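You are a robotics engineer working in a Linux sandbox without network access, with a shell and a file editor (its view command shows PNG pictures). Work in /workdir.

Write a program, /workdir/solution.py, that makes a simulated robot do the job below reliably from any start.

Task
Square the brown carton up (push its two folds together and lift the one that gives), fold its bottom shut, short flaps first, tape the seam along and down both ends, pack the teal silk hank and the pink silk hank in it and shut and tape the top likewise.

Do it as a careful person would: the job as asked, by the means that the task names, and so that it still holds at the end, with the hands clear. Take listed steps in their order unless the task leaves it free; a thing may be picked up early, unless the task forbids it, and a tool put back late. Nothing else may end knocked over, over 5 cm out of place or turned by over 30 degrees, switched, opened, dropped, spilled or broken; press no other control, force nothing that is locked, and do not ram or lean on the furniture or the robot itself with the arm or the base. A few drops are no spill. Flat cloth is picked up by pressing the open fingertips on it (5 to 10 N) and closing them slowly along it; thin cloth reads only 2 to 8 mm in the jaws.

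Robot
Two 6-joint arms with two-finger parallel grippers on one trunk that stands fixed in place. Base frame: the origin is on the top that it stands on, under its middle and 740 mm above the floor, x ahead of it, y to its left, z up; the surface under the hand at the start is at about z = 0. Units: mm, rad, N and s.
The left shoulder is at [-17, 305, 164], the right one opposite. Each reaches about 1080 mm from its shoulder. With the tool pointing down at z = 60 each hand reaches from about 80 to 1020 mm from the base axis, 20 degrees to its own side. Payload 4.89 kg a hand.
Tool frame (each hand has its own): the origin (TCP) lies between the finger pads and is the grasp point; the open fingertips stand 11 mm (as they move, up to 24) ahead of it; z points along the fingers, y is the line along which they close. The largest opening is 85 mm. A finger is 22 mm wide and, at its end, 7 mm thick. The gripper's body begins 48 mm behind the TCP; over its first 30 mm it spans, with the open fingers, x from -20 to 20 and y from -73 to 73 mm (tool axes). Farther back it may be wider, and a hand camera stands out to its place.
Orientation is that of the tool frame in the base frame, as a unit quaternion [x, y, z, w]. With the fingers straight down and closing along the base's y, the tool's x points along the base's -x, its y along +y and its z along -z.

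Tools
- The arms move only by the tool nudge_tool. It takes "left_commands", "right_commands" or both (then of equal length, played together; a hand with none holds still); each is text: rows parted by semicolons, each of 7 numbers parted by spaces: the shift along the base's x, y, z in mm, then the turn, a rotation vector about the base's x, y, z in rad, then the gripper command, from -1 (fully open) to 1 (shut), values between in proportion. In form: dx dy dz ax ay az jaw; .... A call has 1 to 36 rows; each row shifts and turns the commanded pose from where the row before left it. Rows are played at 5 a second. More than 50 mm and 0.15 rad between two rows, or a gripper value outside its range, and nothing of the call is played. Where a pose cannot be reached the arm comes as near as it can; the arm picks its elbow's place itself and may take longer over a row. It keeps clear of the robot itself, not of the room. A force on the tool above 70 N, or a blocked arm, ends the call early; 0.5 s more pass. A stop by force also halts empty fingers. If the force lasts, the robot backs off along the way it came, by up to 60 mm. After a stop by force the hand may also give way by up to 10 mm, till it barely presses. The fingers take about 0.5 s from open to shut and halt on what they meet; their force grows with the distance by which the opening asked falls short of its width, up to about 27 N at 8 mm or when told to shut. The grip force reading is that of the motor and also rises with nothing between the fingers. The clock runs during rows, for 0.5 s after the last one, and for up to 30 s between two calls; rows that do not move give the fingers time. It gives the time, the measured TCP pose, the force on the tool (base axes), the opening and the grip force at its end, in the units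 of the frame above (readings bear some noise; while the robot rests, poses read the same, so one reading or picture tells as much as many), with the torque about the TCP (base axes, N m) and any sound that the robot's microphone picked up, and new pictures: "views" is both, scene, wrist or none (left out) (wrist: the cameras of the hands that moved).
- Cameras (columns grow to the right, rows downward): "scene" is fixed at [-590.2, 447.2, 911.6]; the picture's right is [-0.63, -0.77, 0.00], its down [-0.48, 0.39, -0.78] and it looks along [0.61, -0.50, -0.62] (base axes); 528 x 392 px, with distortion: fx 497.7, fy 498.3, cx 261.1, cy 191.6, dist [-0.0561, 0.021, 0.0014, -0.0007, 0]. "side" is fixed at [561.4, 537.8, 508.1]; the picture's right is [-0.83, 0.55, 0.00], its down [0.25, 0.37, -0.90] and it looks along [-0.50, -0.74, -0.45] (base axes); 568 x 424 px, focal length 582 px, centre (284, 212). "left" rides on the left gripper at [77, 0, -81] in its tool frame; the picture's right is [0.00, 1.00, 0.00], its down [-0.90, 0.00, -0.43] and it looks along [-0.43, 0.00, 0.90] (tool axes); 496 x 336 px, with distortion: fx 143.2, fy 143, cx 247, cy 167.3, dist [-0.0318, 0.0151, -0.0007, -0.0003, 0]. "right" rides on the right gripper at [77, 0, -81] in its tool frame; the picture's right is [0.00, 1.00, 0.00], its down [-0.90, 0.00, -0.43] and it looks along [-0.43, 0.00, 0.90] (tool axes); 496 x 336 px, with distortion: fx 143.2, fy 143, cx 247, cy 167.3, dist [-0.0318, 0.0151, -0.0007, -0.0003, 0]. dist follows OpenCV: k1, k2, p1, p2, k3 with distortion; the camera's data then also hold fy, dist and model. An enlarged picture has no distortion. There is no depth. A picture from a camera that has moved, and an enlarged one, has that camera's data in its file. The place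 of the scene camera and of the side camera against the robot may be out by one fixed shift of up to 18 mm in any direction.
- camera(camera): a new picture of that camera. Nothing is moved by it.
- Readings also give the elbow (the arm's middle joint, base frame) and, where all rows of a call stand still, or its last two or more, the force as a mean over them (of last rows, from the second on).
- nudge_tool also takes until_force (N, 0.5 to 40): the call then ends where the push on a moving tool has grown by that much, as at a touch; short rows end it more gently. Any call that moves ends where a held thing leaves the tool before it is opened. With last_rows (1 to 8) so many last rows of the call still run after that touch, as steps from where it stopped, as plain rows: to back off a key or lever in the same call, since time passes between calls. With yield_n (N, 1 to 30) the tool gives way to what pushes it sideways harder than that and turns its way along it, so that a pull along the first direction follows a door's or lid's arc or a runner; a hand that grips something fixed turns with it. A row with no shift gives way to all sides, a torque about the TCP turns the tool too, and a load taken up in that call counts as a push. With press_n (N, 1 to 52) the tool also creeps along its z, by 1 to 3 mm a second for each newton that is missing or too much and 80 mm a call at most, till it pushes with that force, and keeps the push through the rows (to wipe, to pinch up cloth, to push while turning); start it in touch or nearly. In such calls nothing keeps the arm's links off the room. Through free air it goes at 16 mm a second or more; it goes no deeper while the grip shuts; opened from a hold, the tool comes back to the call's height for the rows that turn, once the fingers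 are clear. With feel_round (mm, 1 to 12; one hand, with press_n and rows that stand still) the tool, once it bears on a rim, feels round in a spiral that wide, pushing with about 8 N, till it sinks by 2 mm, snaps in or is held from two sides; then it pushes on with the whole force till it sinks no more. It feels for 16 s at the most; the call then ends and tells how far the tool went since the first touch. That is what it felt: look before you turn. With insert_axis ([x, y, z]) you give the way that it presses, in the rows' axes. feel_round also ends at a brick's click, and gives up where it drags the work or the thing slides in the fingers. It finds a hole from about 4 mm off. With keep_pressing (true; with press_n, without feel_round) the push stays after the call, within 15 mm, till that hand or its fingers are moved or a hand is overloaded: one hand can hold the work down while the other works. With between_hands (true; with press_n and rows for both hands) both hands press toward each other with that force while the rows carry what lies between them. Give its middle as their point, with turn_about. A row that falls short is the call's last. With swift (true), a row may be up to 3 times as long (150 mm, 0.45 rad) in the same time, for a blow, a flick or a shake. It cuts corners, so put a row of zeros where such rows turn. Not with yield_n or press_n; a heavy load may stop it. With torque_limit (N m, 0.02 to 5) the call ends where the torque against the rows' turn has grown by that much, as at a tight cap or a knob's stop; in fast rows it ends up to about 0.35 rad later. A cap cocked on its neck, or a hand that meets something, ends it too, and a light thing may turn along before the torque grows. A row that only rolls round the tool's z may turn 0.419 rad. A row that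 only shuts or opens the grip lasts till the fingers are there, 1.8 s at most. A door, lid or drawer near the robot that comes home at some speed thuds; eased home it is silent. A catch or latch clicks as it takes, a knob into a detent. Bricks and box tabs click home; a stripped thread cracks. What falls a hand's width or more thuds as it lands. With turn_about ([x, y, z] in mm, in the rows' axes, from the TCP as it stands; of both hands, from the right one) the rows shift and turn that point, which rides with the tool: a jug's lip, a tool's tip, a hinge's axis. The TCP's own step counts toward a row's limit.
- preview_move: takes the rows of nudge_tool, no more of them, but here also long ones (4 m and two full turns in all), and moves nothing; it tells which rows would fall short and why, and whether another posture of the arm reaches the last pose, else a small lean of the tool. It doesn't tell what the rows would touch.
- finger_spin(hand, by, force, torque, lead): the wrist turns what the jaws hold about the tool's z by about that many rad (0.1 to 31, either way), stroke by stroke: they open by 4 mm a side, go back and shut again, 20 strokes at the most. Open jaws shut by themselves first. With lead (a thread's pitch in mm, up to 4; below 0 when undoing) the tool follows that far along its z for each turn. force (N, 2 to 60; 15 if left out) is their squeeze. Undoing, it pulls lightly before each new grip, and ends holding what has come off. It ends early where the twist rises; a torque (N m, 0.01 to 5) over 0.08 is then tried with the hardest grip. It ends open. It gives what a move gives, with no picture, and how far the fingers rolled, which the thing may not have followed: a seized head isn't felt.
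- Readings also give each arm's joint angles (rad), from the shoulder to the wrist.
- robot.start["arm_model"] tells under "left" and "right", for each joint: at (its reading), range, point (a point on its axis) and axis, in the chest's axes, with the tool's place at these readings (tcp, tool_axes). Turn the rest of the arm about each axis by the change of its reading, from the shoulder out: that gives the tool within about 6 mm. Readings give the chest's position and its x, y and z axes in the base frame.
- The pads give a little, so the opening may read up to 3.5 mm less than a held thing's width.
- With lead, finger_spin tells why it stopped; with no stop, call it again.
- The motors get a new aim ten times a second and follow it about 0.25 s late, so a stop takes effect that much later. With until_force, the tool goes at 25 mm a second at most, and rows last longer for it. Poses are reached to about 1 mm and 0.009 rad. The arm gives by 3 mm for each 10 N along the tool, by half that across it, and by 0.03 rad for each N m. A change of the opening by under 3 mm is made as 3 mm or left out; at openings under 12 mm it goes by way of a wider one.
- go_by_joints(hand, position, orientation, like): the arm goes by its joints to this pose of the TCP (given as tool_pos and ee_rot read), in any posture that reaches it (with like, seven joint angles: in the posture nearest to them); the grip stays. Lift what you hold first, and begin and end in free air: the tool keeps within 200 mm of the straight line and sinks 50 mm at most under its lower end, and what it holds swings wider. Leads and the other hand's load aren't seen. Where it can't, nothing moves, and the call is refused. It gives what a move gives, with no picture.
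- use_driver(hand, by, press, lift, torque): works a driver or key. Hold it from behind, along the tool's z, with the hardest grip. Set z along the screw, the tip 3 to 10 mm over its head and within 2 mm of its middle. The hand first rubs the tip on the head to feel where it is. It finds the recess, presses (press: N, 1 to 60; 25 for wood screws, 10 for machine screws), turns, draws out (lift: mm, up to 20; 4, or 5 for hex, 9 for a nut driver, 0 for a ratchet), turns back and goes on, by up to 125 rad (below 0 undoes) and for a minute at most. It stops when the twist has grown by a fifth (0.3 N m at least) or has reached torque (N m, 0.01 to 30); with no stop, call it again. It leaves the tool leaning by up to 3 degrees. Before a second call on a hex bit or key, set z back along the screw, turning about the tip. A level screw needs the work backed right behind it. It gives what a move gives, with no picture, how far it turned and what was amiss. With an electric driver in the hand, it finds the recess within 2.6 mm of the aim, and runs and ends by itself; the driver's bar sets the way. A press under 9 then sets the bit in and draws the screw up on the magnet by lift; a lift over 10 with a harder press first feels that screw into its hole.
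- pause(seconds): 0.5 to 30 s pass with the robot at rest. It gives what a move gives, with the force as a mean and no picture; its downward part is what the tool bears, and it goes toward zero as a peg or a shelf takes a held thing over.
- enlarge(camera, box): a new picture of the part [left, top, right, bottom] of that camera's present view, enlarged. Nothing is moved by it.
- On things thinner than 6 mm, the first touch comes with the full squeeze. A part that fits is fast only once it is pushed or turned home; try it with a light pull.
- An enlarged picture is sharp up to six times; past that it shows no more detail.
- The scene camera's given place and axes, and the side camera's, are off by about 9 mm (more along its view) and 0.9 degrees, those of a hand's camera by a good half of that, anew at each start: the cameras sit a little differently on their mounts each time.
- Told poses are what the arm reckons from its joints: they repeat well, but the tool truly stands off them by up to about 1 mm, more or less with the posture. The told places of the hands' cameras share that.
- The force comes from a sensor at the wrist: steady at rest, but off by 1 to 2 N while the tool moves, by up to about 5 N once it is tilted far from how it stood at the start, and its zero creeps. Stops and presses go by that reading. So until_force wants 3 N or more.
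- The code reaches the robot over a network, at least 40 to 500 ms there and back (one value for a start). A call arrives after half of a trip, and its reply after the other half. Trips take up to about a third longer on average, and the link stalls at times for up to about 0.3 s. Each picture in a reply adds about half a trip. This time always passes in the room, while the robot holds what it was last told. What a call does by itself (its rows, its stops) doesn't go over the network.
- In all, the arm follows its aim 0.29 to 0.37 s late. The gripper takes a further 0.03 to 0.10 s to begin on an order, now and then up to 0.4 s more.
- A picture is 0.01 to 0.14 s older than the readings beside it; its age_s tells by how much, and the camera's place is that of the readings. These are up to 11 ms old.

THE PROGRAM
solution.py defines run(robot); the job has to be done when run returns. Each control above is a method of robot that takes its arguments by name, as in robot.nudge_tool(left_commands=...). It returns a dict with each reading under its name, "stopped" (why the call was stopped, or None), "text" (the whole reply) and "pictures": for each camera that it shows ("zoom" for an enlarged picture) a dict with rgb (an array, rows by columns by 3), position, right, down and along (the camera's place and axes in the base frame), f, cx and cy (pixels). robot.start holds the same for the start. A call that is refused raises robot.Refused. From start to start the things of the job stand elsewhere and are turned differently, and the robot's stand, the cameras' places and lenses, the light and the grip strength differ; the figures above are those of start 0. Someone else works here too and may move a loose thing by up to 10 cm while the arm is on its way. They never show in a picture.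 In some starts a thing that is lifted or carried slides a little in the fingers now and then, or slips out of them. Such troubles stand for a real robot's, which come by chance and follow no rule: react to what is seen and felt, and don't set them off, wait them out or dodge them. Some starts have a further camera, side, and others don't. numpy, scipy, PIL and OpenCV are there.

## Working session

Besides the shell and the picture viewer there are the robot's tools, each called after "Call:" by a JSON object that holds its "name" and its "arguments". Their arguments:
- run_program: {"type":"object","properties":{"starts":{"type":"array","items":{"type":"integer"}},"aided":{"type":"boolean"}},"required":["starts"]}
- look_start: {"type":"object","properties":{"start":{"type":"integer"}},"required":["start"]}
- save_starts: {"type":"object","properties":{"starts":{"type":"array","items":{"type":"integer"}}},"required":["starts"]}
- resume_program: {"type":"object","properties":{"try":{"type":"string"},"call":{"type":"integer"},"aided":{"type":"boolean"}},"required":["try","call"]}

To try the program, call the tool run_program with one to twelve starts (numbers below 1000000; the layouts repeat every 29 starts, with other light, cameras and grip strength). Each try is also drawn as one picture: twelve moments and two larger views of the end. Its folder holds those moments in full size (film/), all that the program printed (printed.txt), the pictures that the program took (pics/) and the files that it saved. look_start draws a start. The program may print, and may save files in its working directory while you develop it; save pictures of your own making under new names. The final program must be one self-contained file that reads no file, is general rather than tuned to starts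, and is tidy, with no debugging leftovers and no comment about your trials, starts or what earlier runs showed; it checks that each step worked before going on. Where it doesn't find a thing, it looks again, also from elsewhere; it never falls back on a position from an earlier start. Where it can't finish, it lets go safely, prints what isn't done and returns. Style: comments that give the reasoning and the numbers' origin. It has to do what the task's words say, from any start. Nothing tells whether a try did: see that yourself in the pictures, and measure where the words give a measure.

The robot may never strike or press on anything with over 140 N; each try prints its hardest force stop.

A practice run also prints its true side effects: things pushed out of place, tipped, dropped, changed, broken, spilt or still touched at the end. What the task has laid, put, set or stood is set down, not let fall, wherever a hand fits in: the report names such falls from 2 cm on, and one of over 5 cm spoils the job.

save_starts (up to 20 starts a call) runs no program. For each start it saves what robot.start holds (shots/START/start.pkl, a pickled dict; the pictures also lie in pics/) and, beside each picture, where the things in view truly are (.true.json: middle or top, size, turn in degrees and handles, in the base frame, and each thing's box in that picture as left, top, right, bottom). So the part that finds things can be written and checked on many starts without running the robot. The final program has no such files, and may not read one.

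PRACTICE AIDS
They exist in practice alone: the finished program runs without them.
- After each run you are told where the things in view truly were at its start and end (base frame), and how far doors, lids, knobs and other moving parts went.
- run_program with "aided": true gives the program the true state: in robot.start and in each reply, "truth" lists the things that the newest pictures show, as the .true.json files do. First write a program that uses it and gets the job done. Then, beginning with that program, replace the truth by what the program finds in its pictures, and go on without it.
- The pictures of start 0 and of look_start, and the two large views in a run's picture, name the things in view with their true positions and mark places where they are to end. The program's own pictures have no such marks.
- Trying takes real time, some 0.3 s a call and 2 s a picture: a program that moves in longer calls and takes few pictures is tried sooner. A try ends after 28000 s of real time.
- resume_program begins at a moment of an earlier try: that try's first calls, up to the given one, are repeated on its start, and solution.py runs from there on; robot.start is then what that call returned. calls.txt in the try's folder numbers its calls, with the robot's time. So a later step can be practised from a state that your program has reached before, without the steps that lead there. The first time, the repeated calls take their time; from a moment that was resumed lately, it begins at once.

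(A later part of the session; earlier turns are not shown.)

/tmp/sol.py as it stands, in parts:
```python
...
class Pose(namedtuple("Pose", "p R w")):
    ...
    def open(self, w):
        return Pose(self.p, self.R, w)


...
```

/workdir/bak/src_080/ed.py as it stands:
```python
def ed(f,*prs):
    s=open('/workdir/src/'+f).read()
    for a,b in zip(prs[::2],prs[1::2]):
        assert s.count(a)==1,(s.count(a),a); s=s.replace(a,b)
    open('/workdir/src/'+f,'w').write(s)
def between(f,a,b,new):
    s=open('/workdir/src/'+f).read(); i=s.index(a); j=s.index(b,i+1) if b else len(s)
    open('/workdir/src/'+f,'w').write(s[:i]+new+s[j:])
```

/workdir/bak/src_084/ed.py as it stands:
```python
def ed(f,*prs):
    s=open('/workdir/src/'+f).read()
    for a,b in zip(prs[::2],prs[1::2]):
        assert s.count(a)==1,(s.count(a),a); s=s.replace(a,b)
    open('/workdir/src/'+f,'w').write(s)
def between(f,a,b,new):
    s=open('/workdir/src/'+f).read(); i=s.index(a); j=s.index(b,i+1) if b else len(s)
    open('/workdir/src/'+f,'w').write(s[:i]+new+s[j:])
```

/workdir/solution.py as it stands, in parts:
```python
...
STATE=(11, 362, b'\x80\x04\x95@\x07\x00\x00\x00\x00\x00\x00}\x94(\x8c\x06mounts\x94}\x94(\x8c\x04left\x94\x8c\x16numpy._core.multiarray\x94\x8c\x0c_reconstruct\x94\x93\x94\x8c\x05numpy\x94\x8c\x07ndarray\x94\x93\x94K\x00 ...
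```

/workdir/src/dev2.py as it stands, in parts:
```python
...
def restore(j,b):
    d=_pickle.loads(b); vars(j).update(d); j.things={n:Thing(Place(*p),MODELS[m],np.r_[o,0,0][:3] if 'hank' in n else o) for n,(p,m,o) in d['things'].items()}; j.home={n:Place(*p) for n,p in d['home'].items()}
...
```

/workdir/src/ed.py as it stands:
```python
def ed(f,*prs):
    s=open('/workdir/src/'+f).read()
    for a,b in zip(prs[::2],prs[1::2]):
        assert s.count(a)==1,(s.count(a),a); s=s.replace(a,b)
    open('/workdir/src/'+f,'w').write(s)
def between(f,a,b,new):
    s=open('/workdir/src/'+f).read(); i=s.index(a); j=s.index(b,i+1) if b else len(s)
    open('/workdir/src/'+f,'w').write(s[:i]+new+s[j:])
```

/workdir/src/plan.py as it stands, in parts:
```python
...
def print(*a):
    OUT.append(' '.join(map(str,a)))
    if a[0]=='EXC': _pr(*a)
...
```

```bash
cd /workdir/runs/092_start2012 && ls && cat log.txt | head -20; grep -v '^ *$' printed.txt | head; cat ../../src/dev2.py
```

```text
calls.txt
film
film.png
finds.pkl
last.pkl
log.txt
pics
printed.txt
solution.py
EXC KeyError('leaflet') [] ("put the leaflet back", job.slide_leaflet, job.home["leaflet"]))
EXC KeyError('leaflet') [] ("put the leaflet back", job.slide_leaflet, job.home["leaflet"]))
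def yaw_of(v): return float(np.degrees(np.arctan2(v[1], v[0])))
NAMES={'leaflet':'carton leaflet','gun':'red tape gun','teal hank':'teal silk hank','pink hank':'pink silk hank','carton':'brown carton inside'}
MODELS={k:v for k,v in list(globals().items()) if isinstance(v,Model)}|{n+(' %d'%i if i else ''):m for n,ms in HANKS.items() for i,m in enumerate(ms)}|{n+'.'+f:getattr(e,f) for n,e in(('BOTTOM',BOTTOM),('TOP',TOP)) for f in End._fields[1:]}
def mname(m): return next(k for k,v in MODELS.items() if v.parts is m.parts and v.colour is m.colour and v.spread==m.spread)
def true_place(T,name,shape,old=None):
    t=T.get(NAMES[name])
    if shape=='ON_END':
        if not all('brown carton '+k in T for k in('back top flap','front top flap')): return None
        a,b=[vec(*T['brown carton '+k]['pivot']) for k in('back top flap','front top flap')]; yaw=yaw_of(a-b)-90
        return Place(level(a+b)/2-33*heading(yaw)[0],yaw)
    if t is None: return None
    c=level(t.get('centre',t.get('top'))); yaw=t['yaw']; e,n=heading(yaw)
    if name=='gun': c=c+36.8*e+9.2*n
    if name=='carton':
        a=[T[k]['now'] if 'back' not in k else 180-T[k]['now'] for k in('brown carton left wall','brown carton right wall','brown carton back wall') if k in T]
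        a=a[0] if a else 90
        if shape in('FLAT','TUBE'): c=c+39.5*n
        if shape!='FLAT': c=c+75*cos(a)*e
    if old is not None and name!='gun': yaw=old.yaw+wrap(yaw-old.yaw,180)
    return Place(c,yaw)
def true_gun(t):
    d=vec(*t['handles'][0])-t['centre']
    def res(n):
        A=gun_axes(*n); return np.r_[A@vec(-93.5,-17,0)-d,np.degrees(np.arccos(np.clip(A[2,2],-1,1)))-t['tilt'],0.5*wrap(yaw_of(A[:,0])-t['yaw']),min(0,6+t['centre'][2]+((np.vstack([NOSE,PLATE,*GUN_PARTS])+vec(36.8,9.2,0))@A[2]).min())]
    n=min((least_squares(res,vec(t['yaw'],p,r)) for r in(-150,-90,-20,20,90,150) for p in(-30,30)),key=lambda f:f.cost).x
    c=t['centre']+gun_axes(*n)@vec(36.8,9.2,0); return vec(c[0],c[1],n[0],c[2],n[1],wrap(n[2]))
def dump(j):
    return _pickle.dumps({k:v for k,v in vars(j).items() if k not in('robot','arms','things','home','missed_at')}|{'things':{n:(tuple(t.place),mname(t.model),t.own) for n,t in j.things.items()},'home':{n:tuple(p) for n,p in getattr(j,'home',{}).items()}})
def restore(j,b):
    d=_pickle.loads(b); vars(j).update(d); j.things={n:Thing(Place(*p),MODELS[m],np.r_[o,0,0][:3] if 'hank' in n else o) for n,(p,m,o) in d['things'].items()}; j.home={n:Place(*p) for n,p in d['home'].items()}
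_locate=locate; FITS=[]
def locate(*a):
    f=_locate(*a); FITS.append((f,a[1])); return f
def verdict(name,T):
    f,m=max(FITS,key=lambda e:e[0].merit); p=Place(level(f.numbers),f.numbers[2]); tp=true_place(T,name,mname(m),p)
    err=np.r_[(p.c-tp.c)[:2],wrap(p.yaw-tp.yaw)] if tp else np.zeros(3)
    if mname(m)=='FALLEN_GUN' and tp:
        err=f.numbers-true_gun(T[NAMES[name]]); err[[2,4,5]]=wrap(err[[2,4,5]])
    return '%s %s err%s s%.2f/%.2f d%.1f %s'%(mname(m),f.numbers.round().astype(int).tolist(),err.round(1).tolist() if tp else '?',f.share,f.snug,f.doubt,flaps(T) if name=='carton' else ''),f,err
#HOOKS
FINDS=[]; _find=Job.find
def _f(s,name,views,models,anywhere=True):
    if DRY:
        t=s.things[name]
        return t if s.board else t._replace(place=true_place(SPY.T,name,'FLAT') or Place(vec(200,-570,0),0))
    FITS.clear(); FINDS.append((name,[v.call for v in views],[(mname(m),m.own) for m in models],anywhere,dump(s))); r=_find(s,name,views,models,anywhere)
    T={}; [T.update(v.truth) for v in views]; text,f,err=verdict(name,T)
    (say if r is None or anywhere and (abs(err).max()>4 or f.share<.7) else log)('  %s#%d'%('look' if anywhere else 'near',SPY.calls),'' if r else 'NONE',text)
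    return r
Job.find=_f
_view=Job.view
def _v(s,*a):
    f=_sys._getframe(1); SPY.tag=f.f_locals.get('name',f.f_code.co_name).split()[0]; v=_view(s,*a); v.call=SPY.calls; v.truth=SPY.fresh; return v
Job.view=_v
_cm=camera_mounts
camera_mounts=lambda v:_cm(v) if not DRY else {h:np.zeros(6) for h in HANDS}
_gg=grip_on_gun
def grip_on_gun(v):
    if DRY: return GUN_GRIP
    g=_gg(v); (say if abs(g-GUN_GRIP).max()>3 else log)('  grip#%d'%SPY.calls,g); return g
_ts=taped_share
taped_share=lambda *a:1 if DRY else _ts(*a)
_complete=Job.complete; STEP=[0]
def _c(s,step,*a):
    JOB[0]=s; n=STEP[0]; STEP[0]+=1
    if STATE and n<STATE[0] or n>=STOP: return
    if STATE and n==STATE[0]: SPY.calls=STATE[1]; restore(s,STATE[2])
    def wrapped(*a):
        if not DRY: open('state_%d.txt'%SPY.calls,'w').write(repr((n,SPY.calls,dump(s))))
        try: return step(*a)
        except Trouble as t: say('  TROUBLE#%d'%SPY.calls,repr(t)[:120],[(f.name,f.lineno) for f in _tb.extract_tb(t.__traceback__) if f.name in vars(Job)]); raise
    say('%d:%s#%d'%(n,step.__name__,SPY.calls)); _complete(s,wrapped,*a)
Job.complete=_c
```

```bash
cd /workdir/src && cat p4_cell.py; ls ../runs/090_start2012 | head -80 | tr '\n' ' '; grep -v '^ *$' ../runs/090_start2012/printed.txt | tail -20
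```

```text
# ----------------------------------------------------------------------------------------------
# Looking and getting about
# ----------------------------------------------------------------------------------------------

HIGH = 330  # the TCP crosses the table at this height, with the fingertips 40 over the leaflet
REST = {"left": Pose(vec(370, 290, 380), frame(-Z, -X), 85), "right": Pose(vec(500, -380, 380), frame(-Z, -X), 85)}
ASIDE = Pose(vec(400, 560, 460), frame(-Z, -X), 85)  # the left hand, when the right one needs the whole table


def other(hand):
    return HANDS[hand == "left"]


def along(places, count=6):
    """Places spaced out along a way."""
    return [a.toward(b, k) for a, b in zip(places, places[1:]) for k in np.linspace(0, 1, count + 1)]


class Workplace:
    """Knows where the things are, looks for them and brings the hands to them."""

    def __init__(self, robot):
        self.robot = robot
        self.arms = Arms(robot)
        self.mounts = {hand: np.zeros(6) for hand in HANDS}
        self.gains = {hand: np.ones(3) for hand in HANDS}
        self.things = {}
        self.home = {}  # where each thing lay when a hand first went for it
        self.fallen = set()  # things that slipped out of a hand and have not been laid down since
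        self.board = []  # the board under the hanks, which has the carton's colour
        self.just_seen = None  # the thing that was measured last, as long as no hand has gone to it
        self.missed_at = None  # where a look from close by last failed to find its thing

    def at(self, name):
        return self.things[name].place

    def clutter(self, *names):
        return [part for name in names for part in parts_of(self.things[name])]

    def expect(self, name, place=None, model=None):
        thing = self.things[name]
        self.things[name] = Thing(place or thing.place, *((model, model.own) if model else thing[1:]))

    # ---- Getting about

    def over(self, left=None, right=None, height=HIGH):
        """Brings hands to poses by way of the given height."""
        arms = self.arms
        goals = {hand: pose for hand, pose in zip(HANDS, (left, right)) if pose}
        risen, above = ({hand: poses[hand].at_height(max(height, poses[hand].p[2])) for hand in goals}
                        for poses in (arms.told, goals))
        arms.queue(**risen, step=40)
        for hand in goals:
            way = [arms.by_joints(hand, risen[hand], above[hand], k) for k in np.linspace(0.2, 0.8, 5)]
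            if min(room(hand, pose) for pose in way) < 0:
                above[hand] = [REST[hand].open(goals[hand].w), above[hand]]
        arms.travel(**above)
        if any(pose.p[2] < height for pose in goals.values()):
            arms.move(**goals, rest=1)

    def obstacles(self, hand):
        return np.vstack([FIXTURES, self.arms.rods(other(hand))])

    def roomiest(self, hand, choices, poses, clutter=(), enough=35):
        """The first of the choices whose poses leave the arm enough room (mm), else the one with most.
        The clutter (convex parts) is light and gives way: 8 mm to it are enough, and it may be brushed."""
        obstacles, solids = self.obstacles(hand), faces_of(clutter)
        most, best = 0, None
        for choice in choices:
            least = enough
            for pose in poses(choice):
                least = min(least, room(hand, pose, obstacles) if pose else 0)
                if least > most:
                    gap = solid_gap(arm_rods(hand, inverse(hand, pose), pose.w)[4:], solids)
                    least = min(least, enough - 8 + gap)
                if least <= most:
                    break
            else:
                most, best = least, choice
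            if most == enough:
                break
        if best is None:
            raise Trouble(f"the {hand} hand has no room to work")
        return best

    def vantage(self, hand, target, eye, obstacles):
        """A roomy pose from which the camera sees the target, as near to eye as may be."""
        now, best = inverse(hand, self.arms.told[hand]), (-np.inf, REST[hand])
        for shift in [0 * X] + [size * heading(yaw)[0] for size in (70, 140, 220, 300) for yaw in range(0, 360, 45)]:
            sight = unit(target - eye - shift)
            for side in range(0, 360, 30):
                R = frame(sight, heading(side)[0])
                pose = Pose(eye + shift - R @ CAMERA_AT, R, 85)
                q = inverse(hand, pose)
                if q is None or pose.p[2] < HIGH - 30:
                    continue
                score = -norm(shift) / 4 - (0 if now is None else 4 * abs(q - now).max())
                if score > best[0]:
                    line = np.r_[target, eye + shift + 150 * sight, 0][None]
                    clear = rod_gap(line, np.vstack([obstacles, arm_rods(hand, q, 85)[:5]]))
                    score += 3 * min(0, room(hand, pose, obstacles) - 45) + min(0, clear - 60)
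                    best = max(best, (score, pose), key=lambda entry: entry[0])
        return best[1]

    def go_and_see(self, hand, target, eye):
        rods = arm_rods(other(hand), inverse(other(hand), REST[other(hand)]), 85)
        self.over(**{**REST, hand: self.vantage(hand, target, eye, np.vstack([FIXTURES, rods]))})

    # ---- Looking

    def view(self, hand, target=None, radius=0):
        """A hand camera's whole picture, or the enlarged part that shows so much round a target."""
        pose = self.arms.pose(hand)
        if target is None:
            picture = self.robot.camera(camera=hand)["pictures"][hand]
        else:
            whole = self.robot.start["pictures"][hand]
            size = vec(*whole["rgb"].shape[1::-1])
            x, y, z = (target - pose.p - pose.R @ CAMERA_AT) @ pose.R @ CAMERA_AXES
            scale = whole["f"] / max(z, 20)
            half = size * min(scale * radius / size[1], 0.5)
            middle = np.clip(size / 2 + scale * vec(x, y), half, size - half)
            box = [int(v) for v in (*(middle - half), *(middle + half))]
            picture = self.robot.enlarge(camera=hand, box=box)["pictures"]["zoom"]
        view = View(picture, hand, pose)
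        view.correct(self.mounts[hand])
        view.gains = self.gains[hand]
        view.hidden = hidden_by(view, np.vstack([self.arms.rods(hand) for hand in HANDS]))
        return view

    def view_of(self, name, hand):
        corners = np.vstack(parts_of(self.things[name]))
        middle = (corners.min(0) + corners.max(0)) / 2
        return self.view(hand, middle, np.linalg.norm(corners - middle, axis=1).max() + 60)

    def sweep(self):
        """Views of the whole table, from six poses a hand that differ in place, roll and lean."""
        views = []
        for spot, side, lean in (((420, -380, 380), 180, 20), ((380, -330, 450), 150, -30),
                                 ((350, -420, 370), 90, 0), ((330, -350, 420), 40, -10),
                                 ((330, -330, 400), -105, -10), ((380, -400, 360), 180, -10)):
            side = heading(side)[0]
            right = Pose(vec(*spot), leaning(-side, lean, side), 85)
            self.over(Pose(MIRROR @ right.p - 170 * Y, MIRROR @ right.R @ MIRROR, 85), right, 360)
            views += [self.view(hand) for hand in HANDS]
        return views

    def two_views(self, name, veer=0):
        """One view from nearly straight above, which shows the whole plan, and a slanting one for the heights."""
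        c, top = self.at(name).c, top_of(self.things[name])
        if name == "leaflet":  # where it is parked, only its right end has table behind it
            c = vec(c[0], min(c[1], 200), 0)
        target, height = c + top / 2 * Z, max(430, top + 230)
        eyes = [c + turn(Z, veer) @ eye for eye in (vec(-20, 60, height), vec(-100, -280, 430))]
        if c[0] > 330 and abs(c[1]) < 180:  # in easy reach of both arms
            left = self.vantage("left", target, eyes[0], FIXTURES)
            rods = arm_rods("left", inverse("left", left), 85)
            self.over(left, self.vantage("right", target, eyes[1], np.vstack([FIXTURES, rods])))
            return [self.view_of(name, hand) for hand in HANDS]
        hand, views = HANDS[int(c[1] < -330)], []
        for eye in (c + height * Z, c + turn(Z, veer) @ unit(vec(330, 0, 0) - c) * 250 + 430 * Z):
            self.go_and_see(hand, target, eye)
            views.append(self.view_of(name, hand))
        return views

    def find(self, name, views, models, anywhere=True):
        """The thing as the views show it, in the shape that fits best, or None."""
        lookalikes, carton = [], self.things.get("carton")
        if name == "carton":
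            lookalikes, carton = self.board + self.clutter("leaflet", "gun"), None
        sights = [Sight(view, models[0].colour, lookalikes, carton) for view in views]
        fit, model = max(((locate(sights, model, self.at(name), anywhere), model) for model in models),
                         key=lambda entry: entry[0].merit)
        if fit.merit[0]:
            return Thing(Place(level(fit.numbers), fit.numbers[2]), model, fit.numbers[3:])
        return None

    def look(self, name, *models):
        """Measures a thing that may have any of these shapes. If it is not where it should be, it
        is looked for from another side, and then all over the table."""
        if self.just_seen == name and self.things[name].model in models:
            return self.things[name]
        views = self.two_views(name)
        thing = self.find(name, views, models) or self.find(name, views + self.two_views(name, -60), models)
        if not thing or not thing.place.near(self.at(name), 70, 181):
            if not thing or not thing.place.near(self.at(name), 150, 181):  # farther than anyone moves it
                thing = self.find(name, self.sweep(), models)
            if not thing:
                self.fallen.add(name)  # so that it is searched for in any posture
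                raise Trouble(f"the {name} is nowhere to be seen")
            self.things[name] = thing
            thing = self.find(name, self.two_views(name), models) or thing
        self.things[name], self.just_seen = thing, name
        return thing

    def search(self, name, *models):
        """Measures a thing that has fallen. It may have bounced far or lie behind the carton, so
        it is viewed from four sides: first with all that is round it, and then closely."""
        self.just_seen = None
        for radius in (420, 220):
            c = np.clip(self.at(name).c, (150, -650, 0), (620, 300, 0))
            hand, views = HANDS[int(c[1] < -200)], []
            for side in range(45, 405, 90):
                self.go_and_see(hand, self.at(name).c + 60 * Z, c + 140 * heading(side)[0] + 480 * Z)
                views.append(self.view(hand, self.at(name).c + 60 * Z, radius))
            thing = self.find(name, views, models) or self.find(name, views + self.sweep(), models)
            if not thing:
                raise Trouble(f"the {name} is nowhere to be seen")
            self.things[name] = thing
        return thing

    def confirm(self, name, cameras, slack):
        """Makes sure that nobody has moved a thing since it was measured. A view from so near can
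        mislead, so it is overruled once a look from above has contradicted it."""
        place, model, own = self.things[name]
        thing = self.find(name, [self.view_of(name, hand) for hand in cameras], [model._replace(own=own)], False)
        overruled = self.missed_at and self.missed_at.near(place, 5, 3)
        if not overruled and not (thing and thing.place.near(place, slack, 6)):
            self.missed_at = place
            raise Trouble(f"the {name} has moved")

    # ---- Going for a thing

    def approach(self, name, left, right, height, cameras=HANDS, slack=15):
        self.just_seen = None
        self.over(left, right, height)
        self.confirm(name, cameras, slack)
        self.home.setdefault(name, self.at(name))

    def reach_for(self, name, hand, pose, slack=0):
        """Feels its way to within slack of a grip, and shuts the fingers."""
        arms = self.arms
        if not arms.move(**{hand: pose}, step=5, until_force=13) and arms.told[hand].p[2] > pose.p[2] + slack:
            raise Trouble(f"the fingers met something on their way to the {name}")
        arms.move(**{hand: arms.told[hand].open(0)}, rest=2)

    def press_down(self, hand, pose, more):
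        """Lowers the fingertips until they touch, about at pose, and then by more (2 to 3 N a mm).
        Returns the height that keeps this push."""
        arms = self.arms
        arms.move(**{hand: pose.by(9 * Z)}, step=20)
        if arms.move(**{hand: pose.by(-12 * Z)}, step=2, until_force=5):
            raise Trouble("the fingers met nothing")
        arms.move(**{hand: pose.at_height(arms.told[hand].p[2] - more)}, rest=1)
        return arms.told[hand].p[2]

    def slide(self, name, hand, way, goal):
        """Presses the fingertips on a thing with 15 to 20 N and takes it along the way to its goal."""
        z = self.press_down(hand, way[0], 5)
        self.expect(name, goal)
        self.arms.move(**{hand: [pose.at_height(z) for pose in way[1:]]}, step=15, swing=0.08)
        self.arms.move(**{hand: way[-1].by(120 * Z)})
calls.txt film film.png finds.pkl last.pkl log.txt pics printed.txt solution.py state_1.txt state_107.txt state_110.txt state_117.txt state_128.txt state_131.txt state_144.txt state_170.txt state_177.txt state_186.txt state_19.txt state_199.txt state_209.txt state_212.txt state_230.txt state_249.txt state_258.txt state_268.txt state_279.txt state_291.txt state_294.txt state_319.txt state_32.txt state_326.txt state_340.txt state_344.txt state_357.txt state_362.txt state_37.txt state_375.txt state_49.txt state_64.txt state_81.txt state_95.txt v003_l_sweep.json v003_l_sweep.png v004_r_sweep.json v004_r_sweep.png v006_l_sweep.json v006_l_sweep.png v007_r_sweep.json v007_r_sweep.png v009_l_sweep.json v009_l_sweep.png v010_r_sweep.json v010_r_sweep.png v012_l_sweep.json v012_l_sweep.png v013_r_sweep.json v013_r_sweep.png v015_l_sweep.json v015_l_sweep.png v016_r_sweep.json v016_r_sweep.png v018_l_sweep.json v018_l_sweep.png v019_r_sweep.json v019_r_sweep.png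 v021_l_leaflet.json v021_l_leaflet.png v023_l_leaflet.json v023_l_leaflet.png v026_l_leaflet.json v026_l_leaflet.png v028_l_leaflet.json v028_l_leaflet.png v034_l_leaflet.json v034_l_leaflet.png v037_l_leaflet.json v037_l_leaflet.png v039_l_carton.json 0:survey#1
1:slide_leaflet#19
2:open_carton#37
3:fold_flaps#110
4:seal#131
5:turn_over#177
6:pack#212
7:fold_flaps#258
8:seal#294
9:drag_gun#326
10:slide_carton_aside#344
11:slide_leaflet#362
END 380 822s 
```

```bash
cd /workdir/src && python3 - <<'E'
exec(open('ed.py').read())
ed('dev2.py',"    if STATE and n<STATE[0] or n>=STOP: return\n","    if STATE and n==0: restore(s,STATE[2])\n    if STATE and n<STATE[0] or n>=STOP: return\n")
E
./mk 090_start2012 362
```

```text
(no output)
```

Call:
{"name": "resume_program", "arguments": {"try": "089_start2012", "call": 586, "aided": true}}

```text
start 2012: the program ran to its end; ended at 1323 s after 19 calls; force stops 0; side effects: none; picture: runs/093_start2012/film.png
truly, at the start (base frame, mm): brown carton middle [182.0, -116.0, 2.0], turned -78.0 degrees; teal silk hank middle [189.0, 113.0, 27.0], turned 152.0 degrees; brown carton inside top [143.0, -124.0, 79.0], turned -78.0 degrees; pink silk hank middle [228.0, 190.0, 27.0], turned 152.0 degrees; carton leaflet middle [481.0, -208.0, 133.0], turned -87.0 degrees
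truly, at the end (base frame, mm): brown carton middle [202.0, -187.0, 47.0], turned -179.0 degrees; carton leaflet middle [486.0, -211.0, 133.0], turned -88.0 degrees; blue towel middle [291.0, 369.0, 21.0], its own corners [[232.0, 279.0, 9.0], [267.0, 335.0, 1.0], [324.0, 449.0, 1.0], [225.0, 340.0, 1.0]], 18% lying open; order board middle [209.0, 151.0, 3.0], turned 62.0 degrees
truly, parts that move: brown carton left top flap turns from 90 (shut) to 0 (open) degrees: 90 at the start, 90 to 90 on the way, 90 at the end; brown carton left wall turns from 90 (shut) to 0 (open) degrees: 89.4 at the start, 89.4 to 89.4 on the way, 89.4 at the end; brown carton back top flap turns from 90 (shut) to 0 (open) degrees: 90.3 at the start, 90.3 to 90.3 on the way, 90.3 at the end; brown carton back wall turns from 90 (shut) to 0 (open) degrees: 90.6 at the start, 90.6 to 90.6 on the way, 90.6 at the end; brown carton front top flap turns from 90 (shut) to 0 (open) degrees: 90.3 at the start, 90.3 to 90.3 on the way, 90.3 at the end; brown carton right top flap turns from 90 (shut) to 0 (open) degrees: 90.4 at the start, 90.4 to 90.4 on the way, 90.4 at the end; brown carton back bottom flap turns from 90 (shut) to 0 (open) degrees: 90 at the start, 90 to 90 on the way, 90 at the end
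```

```bash
cd /workdir/src && W=200 ./show 093 | head -30; ./mk 084_start1024 163 && echo "STOP=5" >> ../solution.py
```

```text
== runs/093_start2012
11#362
END 380 1323s 
18:01:10
```

Call:
{"name": "resume_program", "arguments": {"try": "084_start1024", "call": 163, "aided": true}}

```text
start 1024: the program ran to its end; ended at 909 s after 244 calls; force stops 0; side effects: none; picture: runs/094_start1024/film.png
truly, at the start (base frame, mm): brown carton middle [120.0, -212.0, 2.0], turned -107.0 degrees; teal silk hank middle [118.0, 52.0, 27.0], turned 88.0 degrees; brown carton inside top [82.0, -200.0, 79.0], turned -107.0 degrees; pink silk hank middle [204.0, 50.0, 27.0], turned 88.0 degrees; carton leaflet middle [468.0, -205.0, 133.0], turned -85.0 degrees; red tape gun middle [254.0, -590.0, 29.0], turned 18.0 degrees; brown carton left top flap middle [206.0, -202.0, 8.0], turned to 0.0 degrees (shut 90.0, open 0.0); brown carton front top flap middle [200.0, -237.0, 2.0], turned to 0.0 degrees (shut 90.0, open 0.0); order board middle [161.0, 51.0, 3.0], turned -2.0 degrees; brown carton left wall middle [130.0, -178.0, 8.0], turned to 2.0 degrees (shut 90.0, open 0.0)
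truly, at the end (base frame, mm): brown carton middle [457.0, -70.0, 122.0], turned 1.0 degrees; teal silk hank middle [118.0, 52.0, 27.0], turned 88.0 degrees; brown carton inside top [456.0, 7.0, 161.0], turned 1.0 degrees; pink silk hank middle [204.0, 50.0, 27.0], turned 88.0 degrees; brown carton back wall middle [455.0, 84.0, 122.0], turned to 90.1 degrees (shut 90.0, open 0.0); brown carton back bottom flap middle [455.0, 48.0, 154.0], turned to 109.8 degrees (shut 90.0, open 0.0); red tape gun middle [497.0, -419.0, 29.0], turned -63.0 degrees; blue towel middle [290.0, 366.0, 26.0], its own corners [[234.0, 280.0, 9.0], [267.0, 335.0, 1.0], [325.0, 450.0, 1.0], [230.0, 330.0, 14.0]], 16% lying open; brown carton left bottom flap middle [349.0, 5.0, 125.0], turned to 172.0 degrees (shut 90.0, open 0.0); brown carton left wall middle [344.0, 5.0, 122.0], turned to 89.9 degrees (shut 90.0, open 0.0); carton leaflet middle [623.0, 325.0, 133.0], turned -91.0 degrees; brown carton front bottom flap middle [457.0, -34.0, 154.0], turned to 109.7 degrees (shut 90.0, open 0.0); brown carton back top flap middle [455.0, 83.0, 38.0], turned to 0.7 degrees (shut 90.0, open 0.0); brown carton right bottom flap middle [563.0, 8.0, 125.0], turned to 172.0 degrees (shut 90.0, open 0.0); brown carton right wall middle [568.0, 8.0, 122.0], turned to 89.9 degrees (shut 90.0, open 0.0); brown carton left top flap middle [344.0, 5.0, 42.0], turned to 0.3 degrees (shut 90.0, open 0.0)
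truly, parts that move: brown carton left top flap turns from 90 (shut) to 0 (open) degrees: 0 at the start, 0 to 0.3 on the way, 0.3 at the end; brown carton front top flap turns from 90 (shut) to 0 (open) degrees: 0 at the start, -0.1 to 3.6 on the way, 0.6 at the end; brown carton left wall turns from 90 (shut) to 0 (open) degrees: 2 at the start, 2 to 134.9 on the way, 89.9 at the end; brown carton back top flap turns from 90 (shut) to 0 (open) degrees: 0 at the start, -2 to 1.2 on the way, 0.7 at the end; brown carton back wall turns from 90 (shut) to 0 (open) degrees: 178 at the start, 45.1 to 178 on the way, 90.1 at the end; brown carton left bottom flap turns from 90 (shut) to 0 (open) degrees: 0 at the start, 0 to 172 on the way, 172 at the end; brown carton front bottom flap turns from 90 (shut) to 0 (open) degrees: 0 at the start, 0 to 110.2 on the way, 109.7 at the end; brown carton back bottom flap turns from 90 (shut) to 0 (open) degrees: 0 at the start, 0 to 110.1 on the way, 109.8 at the end
```

```bash
cd /workdir/src && W=200 ./show 094 | head -50; grep -E 'look#|near#|TROUBLE' ../runs/094_start1024/log.txt | cut -c1-200
```

```text
== runs/094_start1024
4#163
  look#174  FALLEN_GUN [639, -39, -91, 49, -19, -92] err[-1.4, -5.2, -0.1, -4.7, 0.5, -2.0] s0.82/0.72 d1.3 
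   style 250 (1, 0, -18, 0, 1) (-30, 0, -30)
  look#244  BOTTOM.open [454, 15, 3, 88, 0, 24, 14, -2] err[0.3, 0.9, 0.5] s0.56/0.52 d0.6 bbf=53 Fbf=53 lbf=88
  TROUBLE#252 Trouble('something is in the way of a short flap') [('seal', 1647), ('fold_flaps', 1542), ('fold_short_flaps', 1559)]
  TROUBLE#283 Trouble('something is in the way of a short flap') [('seal', 1647), ('fold_flaps', 1542), ('fold_short_flaps', 1559)]
  TROUBLE#298 Trouble('something is in the way of a short flap') [('seal', 1647), ('fold_flaps', 1542), ('fold_short_flaps', 1559)]
  TROUBLE#313 Trouble('something is in the way of a short flap') [('seal', 1647), ('fold_flaps', 1542), ('fold_short_flaps', 1559)]
  TROUBLE#328 Trouble('something is in the way of a short flap') [('seal', 1647), ('fold_flaps', 1542), ('fold_short_flaps', 1559)]
  TROUBLE#343 Trouble('something is in the way of a short flap') [('seal', 1647), ('fold_flaps', 1542), ('fold_short_flaps', 1559)]
  TROUBLE#358 Trouble('something is in the way of a short flap') [('seal', 1647), ('fold_flaps', 1542), ('fold_short_flaps', 1559)]
  TROUBLE#373 Trouble('something is in the way of a short flap') [('seal', 1647), ('fold_flaps', 1542), ('fold_short_flaps', 1559)]
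  look#382  BOTTOM.short_in [457, 8, 1, 89, -2, 0, 86, 88] err[0.5, 1.8, 0.2] s0.58/0.56 d0.5 bbf=110 Fbf=110 lbf=172 rbf=172
  TROUBLE#388 Trouble('something is in the way of a short flap') [('seal', 1647), ('fold_flaps', 1542), ('fold_short_flaps', 1559)]
  TROUBLE#403 Trouble('something is in the way of a short flap') [('seal', 1647), ('fold_flaps', 1542), ('fold_short_flaps', 1559)]
Could not tape the bottom: something is in the way of a short flap. Not done: tape the bottom, turn the carton over, pack the hanks, fold the top shut, tape the top
Not done: put the leaflet back, as the unfinished carton is in its way.
END 406 909s bbf=110 Fbf=110 lbf=172 rbf=172
18:17:19
  look#166  BOTTOM.long_in [455, 13, 2, 88, 51, 52, 79, 88] err[1.1, -1.2, 0.3] s0.92/0.84 d0.3 bbf=53 Fbf=53 lbf=88
  look#174  FALLEN_GUN [639, -39, -91, 49, -19, -92] err[-1.4, -5.2, -0.1, -4.7, 0.5, -2.0] s0.82/0.72 d1.3 
  look#182  FALLEN_GUN [639, -34, -91, 55, -22, -87] err[-1.2, -0.3, -0.8, 1.2, -1.5, 2.5] s0.78/0.70 d0.4 
  look#193  BOTTOM.long_in [454, 13, 3, 88, 52, 53, 78, 88] err[0.8, -1.3, 0.8] s0.99/0.86 d0.3 bbf=53 Fbf=53 lbf=88
  look#201  FALLEN_GUN [476, -379, -93, 54, -21, -89] err[-1.8, 0.6, -0.6, 1.1, -0.6, 0.6] s0.86/0.79 d0.9 
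  look#209  FALLEN_GUN [476, -379, -92, 57, -22, -90] err[-1.7, 0.9, -0.4, 3.8, -1.0, 0.0] s0.81/0.71 d0.3 
  look#223  GUN [532, -377, 13] err[-1.6, 1.7, 0.7] s0.89/0.80 d0.2 
  look#227  GUN [532, -377, 13] err[-1.9, 1.3, 0.8] s0.93/0.82 d0.3 
  near#230  GUN [532, -378, 13] err[-2.2, 0.7, 0.7] s0.97/0.94 d0.4 
  look#240  GUN [522, -447, -62] err[-0.1, 0.8, 0.9] s0.94/0.84 d0.3 
  look#244  BOTTOM.open [454, 15, 3, 88, 0, 24, 14, -2] err[0.3, 0.9, 0.5] s0.56/0.52 d0.6 bbf=53 Fbf=53 lbf=88
  near#249  BOTTOM.open [454, 13, 3, 88, 3, 24, 15, 0] err[0.5, -0.8, 0.7] s0.64/0.36 d0.6 bbf=53 Fbf=53 lbf=88
  TROUBLE#252 Trouble('something is in the way of a short flap') [('seal', 1647), ('fold_flaps', 1542), ('fold_short_flaps', 1559)]
  look#258  GUN [521, -447, -62] err[-0.6, 0.3, 0.6] s0.94/0.74 d0.3 
  look#261  BOTTOM.short_in [484, 1, 2, 89, 1, 25, 88, 88] err[0.0, 0.1, 1.3] s0.88/0.80 d0.3 bbf=110 Fbf=110 lbf=172 rbf=172
  near#265  BOTTOM.short_in [485, 2, 1, 87, 1, 25, 88, 88] err[1.2, 0.6, 0.5] s0.84/0.55 d0.8 bbf=110 Fbf=110 lbf=172 rbf=172
  look#274  GUN [522, -447, -62] err[0.1, 1.1, 0.9] s0.95/0.84 d0.3 
  look#277  BOTTOM.short_in [459, 7, 0, 89, -4, 21, 86, 87] err[1.0, 1.5, 0.5] s0.73/0.64 d0.4 bbf=64 Fbf=109 lbf=172 rbf=171
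  near#281  BOTTOM.short_in [459, 4, 1, 88, 3, 24, 86, 87] err[0.7, -1.1, 0.7] s0.88/0.61 d0.5 bbf=64 Fbf=109 lbf=172 rbf=171
  TROUBLE#283 Trouble('something is in the way of a short flap') [('seal', 1647), ('fold_flaps', 1542), ('fold_short_flaps', 1559)]
  look#289  GUN [522, -447, -62] err[-0.4, 0.3, 0.6] s0.94/0.79 d0.3 
  look#292  BOTTOM.short_in [461, 7, 1, 89, -4, 21, 86, 88] err[0.9, 2.0, 0.5] s0.73/0.69 d0.4 bbf=110 Fbf=110 lbf=172 rbf=172
  near#296  BOTTOM.short_in [460, 4, 1, 89, -4, 22, 86, 88] err[0.1, -0.8, 1.0] s0.86/0.54 d0.5 bbf=110 Fbf=110 lbf=172 rbf=172
  TROUBLE#298 Trouble('something is in the way of a short flap') [('seal', 1647), ('fold_flaps', 1542), ('fold_short_flaps', 1559)]
  look#304  GUN [522, -447, -62] err[-0.2, 0.6, 0.6] s0.92/0.78 d0.3 
  look#307  BOTTOM.short_in [461, 7, 1, 89, -4, 22, 86, 88] err[0.8, 1.9, 0.7] s0.74/0.68 d0.4 bbf=110 Fbf=110 lbf=172 rbf=172
  near#311  BOTTOM.short_in [460, 5, 1, 89, 22, 22, 86, 88] err[0.2, -0.4, 1.2] s1.00/0.71 d0.4 bbf=110 Fbf=110 lbf=172 rbf=172
  TROUBLE#313 Trouble('something is in the way of a short flap') [('seal', 1647), ('fold_flaps', 1542), ('fold_short_flaps', 1559)]
  look#319  GUN [521, -447, -62] err[-0.5, 0.2, 0.5] s0.93/0.72 d0.3 
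  look#322  BOTTOM.short_in [462, 8, 1, 89, -3, 21, 86, 87] err[0.5, 2.0, -0.1] s0.73/0.65 d0.4 bbf=110 Fbf=66 lbf=172 rbf=172
  near#326  BOTTOM.short_in [462, 5, 1, 89, 22, 24, 86, 87] err[0.4, -0.8, 0.4] s1.00/0.77 d0.4 bbf=110 Fbf=66 lbf=172 rbf=172
  TROUBLE#328 Trouble('something is in the way of a short flap') [('seal', 1647), ('fold_flaps', 1542), ('fold_short_flaps', 1559)]
  look#334  GUN [522, -447, -62] err[-0.3, 0.3, 0.6] s0.93/0.74 d0.3 
  look#337  BOTTOM.open [457, 6, 1, 89, 5, 22, 18, 0] err[0.4, 0.8, 1.1] s0.79/0.73 d0.4 bbf=110 Fbf=110 lbf=172 rbf=172
  near#341  BOTTOM.open [456, 4, 1, 88, 20, 23, 21, 3] err[-0.1, -0.7, 0.9] s0.74/0.46 d0.5 bbf=110 Fbf=110 lbf=172 rbf=172
  TROUBLE#343 Trouble('something is in the way of a short flap') [('seal', 1647), ('fold_flaps', 1542), ('fold_short_flaps', 1559)]
  look#349  GUN [521, -447, -62] err[-0.5, 0.1, 0.6] s0.94/0.77 d0.3 
  look#352  BOTTOM.short_in [456, 7, 1, 89, -3, 21, 86, 88] err[0.2, 2.1, 0.7] s0.74/0.70 d0.4 bbf=110 Fbf=110 lbf=172 rbf=172
  near#356  BOTTOM.short_in [456, 4, 1, 88, 22, 24, 86, 88] err[-0.4, -0.6, 1.3] s1.00/0.79 d0.4 bbf=110 Fbf=110 lbf=172 rbf=172
  TROUBLE#358 Trouble('something is in the way of a short flap') [('seal', 1647), ('fold_flaps', 1542), ('fold_short_flaps', 1559)]
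  look#364  GUN [522, -447, -62] err[-0.0, 0.2, 0.7] s0.94/0.77 d0.3 
  look#367  BOTTOM.open [457, 6, 2, 89, 5, 23, 17, 0] err[0.5, 0.8, 1.5] s0.79/0.72 d0.4 bbf=110 Fbf=110 lbf=172 rbf=172
  near#371  BOTTOM.open [456, 5, 1, 89, 20, 23, 20, 3] err[-0.1, -0.4, 1.1] s0.74/0.45 d0.5 bbf=110 Fbf=110 lbf=172 rbf=172
  TROUBLE#373 Trouble('something is in the way of a short flap') [('seal', 1647), ('fold_flaps', 1542), ('fold_short_flaps', 1559)]
  look#379  GUN [521, -448, -62] err[-0.4, 0.1, 0.6] s0.93/0.77 d0.3 
  look#382  BOTTOM.short_in [457, 8, 1, 89, -2, 0, 86, 88] err[0.5, 1.8, 0.2] s0.58/0.56 d0.5 bbf=110 Fbf=110 lbf=172 rbf=172
  near#386  BOTTOM.short_in [456, 5, 2, 88, 22, 0, 86, 88] err[-0.3, -0.8, 0.5] s0.80/0.56 d0.4 bbf=110 Fbf=110 lbf=172 rbf=172
  TROUBLE#388 Trouble('something is in the way of a short flap') [('seal', 1647), ('fold_flaps', 1542), ('fold_short_flaps', 1559)]
  look#394  GUN [522, -447, -62] err[-0.3, 0.4, 0.6] s0.94/0.74 d0.3 
  look#397  BOTTOM.short_in [457, 8, 1, 89, -3, 21, 86, 88] err[0.4, 2.1, 0.0] s0.75/0.71 d0.4 bbf=110 Fbf=110 lbf=172 rbf=172
  near#401  BOTTOM.short_in [456, 5, 1, 88, -3, 24, 86, 88] err[0.0, -0.8, 0.4] s0.86/0.60 d0.5 bbf=110 Fbf=110 lbf=172 rbf=172
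  TROUBLE#403 Trouble('something is in the way of a short flap') [('seal', 1647), ('fold_flaps', 1542), ('fold_short_flaps', 1559)]
```

```bash
cd /workdir/src && python3 - <<'E'
import pickle,glob
for f in ('../runs/084_start1024/state_163.txt','../runs/094_start1024/state_163.txt'):
    n,c,b=eval(open(f).read()); d=pickle.loads(b); print(f,{k:v for k,v in d.items() if k in('pairs_folded','jammed','strips','strip_laid','gun_slid','fallen')})
E
cat > e.py <<'E'
_restore=restore
def restore(j,b):
    _restore(j,b); j.pairs_folded=2; j.strips=0
STOP=5
E
./mk 084_start1024 163; : > e.py
```

```text
../runs/084_start1024/state_163.txt {'fallen': {'gun'}, 'jammed': False, 'strip_laid': False}
../runs/094_start1024/state_163.txt {'fallen': {'gun'}, 'pairs_folded': 0, 'strips': 0, 'strip_laid': False, 'gun_slid': None, 'jammed': False}
```

Call:
{"name": "resume_program", "arguments": {"try": "084_start1024", "call": 163, "aided": true}}

```text
start 1024: the program ran to its end; ended at 622 s after 108 calls; force stops 0; side effects: none; picture: runs/095_start1024/film.png
truly, at the start (base frame, mm): brown carton middle [120.0, -212.0, 2.0], turned -107.0 degrees; teal silk hank middle [118.0, 52.0, 27.0], turned 88.0 degrees; brown carton inside top [82.0, -200.0, 79.0], turned -107.0 degrees; pink silk hank middle [204.0, 50.0, 27.0], turned 88.0 degrees; carton leaflet middle [468.0, -205.0, 133.0], turned -85.0 degrees; red tape gun middle [254.0, -590.0, 29.0], turned 18.0 degrees; brown carton left top flap middle [206.0, -202.0, 8.0], turned to 0.0 degrees (shut 90.0, open 0.0); brown carton front top flap middle [200.0, -237.0, 2.0], turned to 0.0 degrees (shut 90.0, open 0.0); order board middle [161.0, 51.0, 3.0], turned -2.0 degrees; brown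 carton left wall middle [130.0, -178.0, 8.0], turned to 2.0 degrees (shut 90.0, open 0.0)
truly, at the end (base frame, mm): brown carton middle [456.0, -63.0, 122.0], turned 2.0 degrees; teal silk hank middle [118.0, 52.0, 27.0], turned 88.0 degrees; brown carton inside top [453.0, 14.0, 161.0], turned 2.0 degrees; pink silk hank middle [204.0, 50.0, 27.0], turned 88.0 degrees; brown carton back bottom flap middle [455.0, 53.0, 167.0], turned to 90.3 degrees (shut 90.0, open 0.0); brown carton back wall middle [453.0, 91.0, 122.0], turned to 91.2 degrees (shut 90.0, open 0.0); brown carton left bottom flap middle [381.0, 11.0, 163.0], turned to 90.0 degrees (shut 90.0, open 0.0); red tape gun middle [500.0, -421.0, 29.0], turned -70.0 degrees; blue towel middle [290.0, 366.0, 26.0], its own corners [[234.0, 280.0, 9.0], [267.0, 335.0, 1.0], [325.0, 450.0, 1.0], [230.0, 330.0, 14.0]], 16% lying open; brown carton left wall middle [343.0, 10.0, 122.0], turned to 88.8 degrees (shut 90.0, open 0.0); brown carton right bottom flap middle [528.0, 18.0, 163.0], turned to 90.0 degrees (shut 90.0, open 0.0); carton leaflet middle [623.0, 325.0, 133.0], turned -91.0 degrees; brown carton front bottom flap middle [455.0, -24.0, 167.0], turned to 90.3 degrees (shut 90.0, open 0.0); brown carton back top flap middle [453.0, 90.0, 38.0], turned to 1.1 degrees (shut 90.0, open 0.0); brown carton right wall middle [567.0, 19.0, 122.0], turned to 88.8 degrees (shut 90.0, open 0.0); brown carton left top flap middle [343.0, 10.0, 42.0], turned to 0.3 degrees (shut 90.0, open 0.0)
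truly, parts that move: brown carton left top flap turns from 90 (shut) to 0 (open) degrees: 0 at the start, 0 to 0.3 on the way, 0.3 at the end; brown carton front top flap turns from 90 (shut) to 0 (open) degrees: 0 at the start, 0 to 1.4 on the way, 0.7 at the end; brown carton left wall turns from 90 (shut) to 0 (open) degrees: 2 at the start, 2 to 88.8 on the way, 88.8 at the end; brown carton front bottom flap turns from 90 (shut) to 0 (open) degrees: 58.3 at the start, 53 to 90.3 on the way, 90.3 at the end; brown carton back bottom flap turns from 90 (shut) to 0 (open) degrees: 59.6 at the start, 53.1 to 90.3 on the way, 90.3 at the end; brown carton left bottom flap turns from 90 (shut) to 0 (open) degrees: 88.3 at the start, 88 to 90.1 on the way, 90 at the end; brown carton right bottom flap turns from 90 (shut) to 0 (open) degrees: 88.8 at the start, 88.7 to 90.1 on the way, 90 at the end; brown carton back wall turns from 90 (shut) to 0 (open) degrees: 91.2 at the start, 91.2 to 91.2 on the way, 91.2 at the end
```

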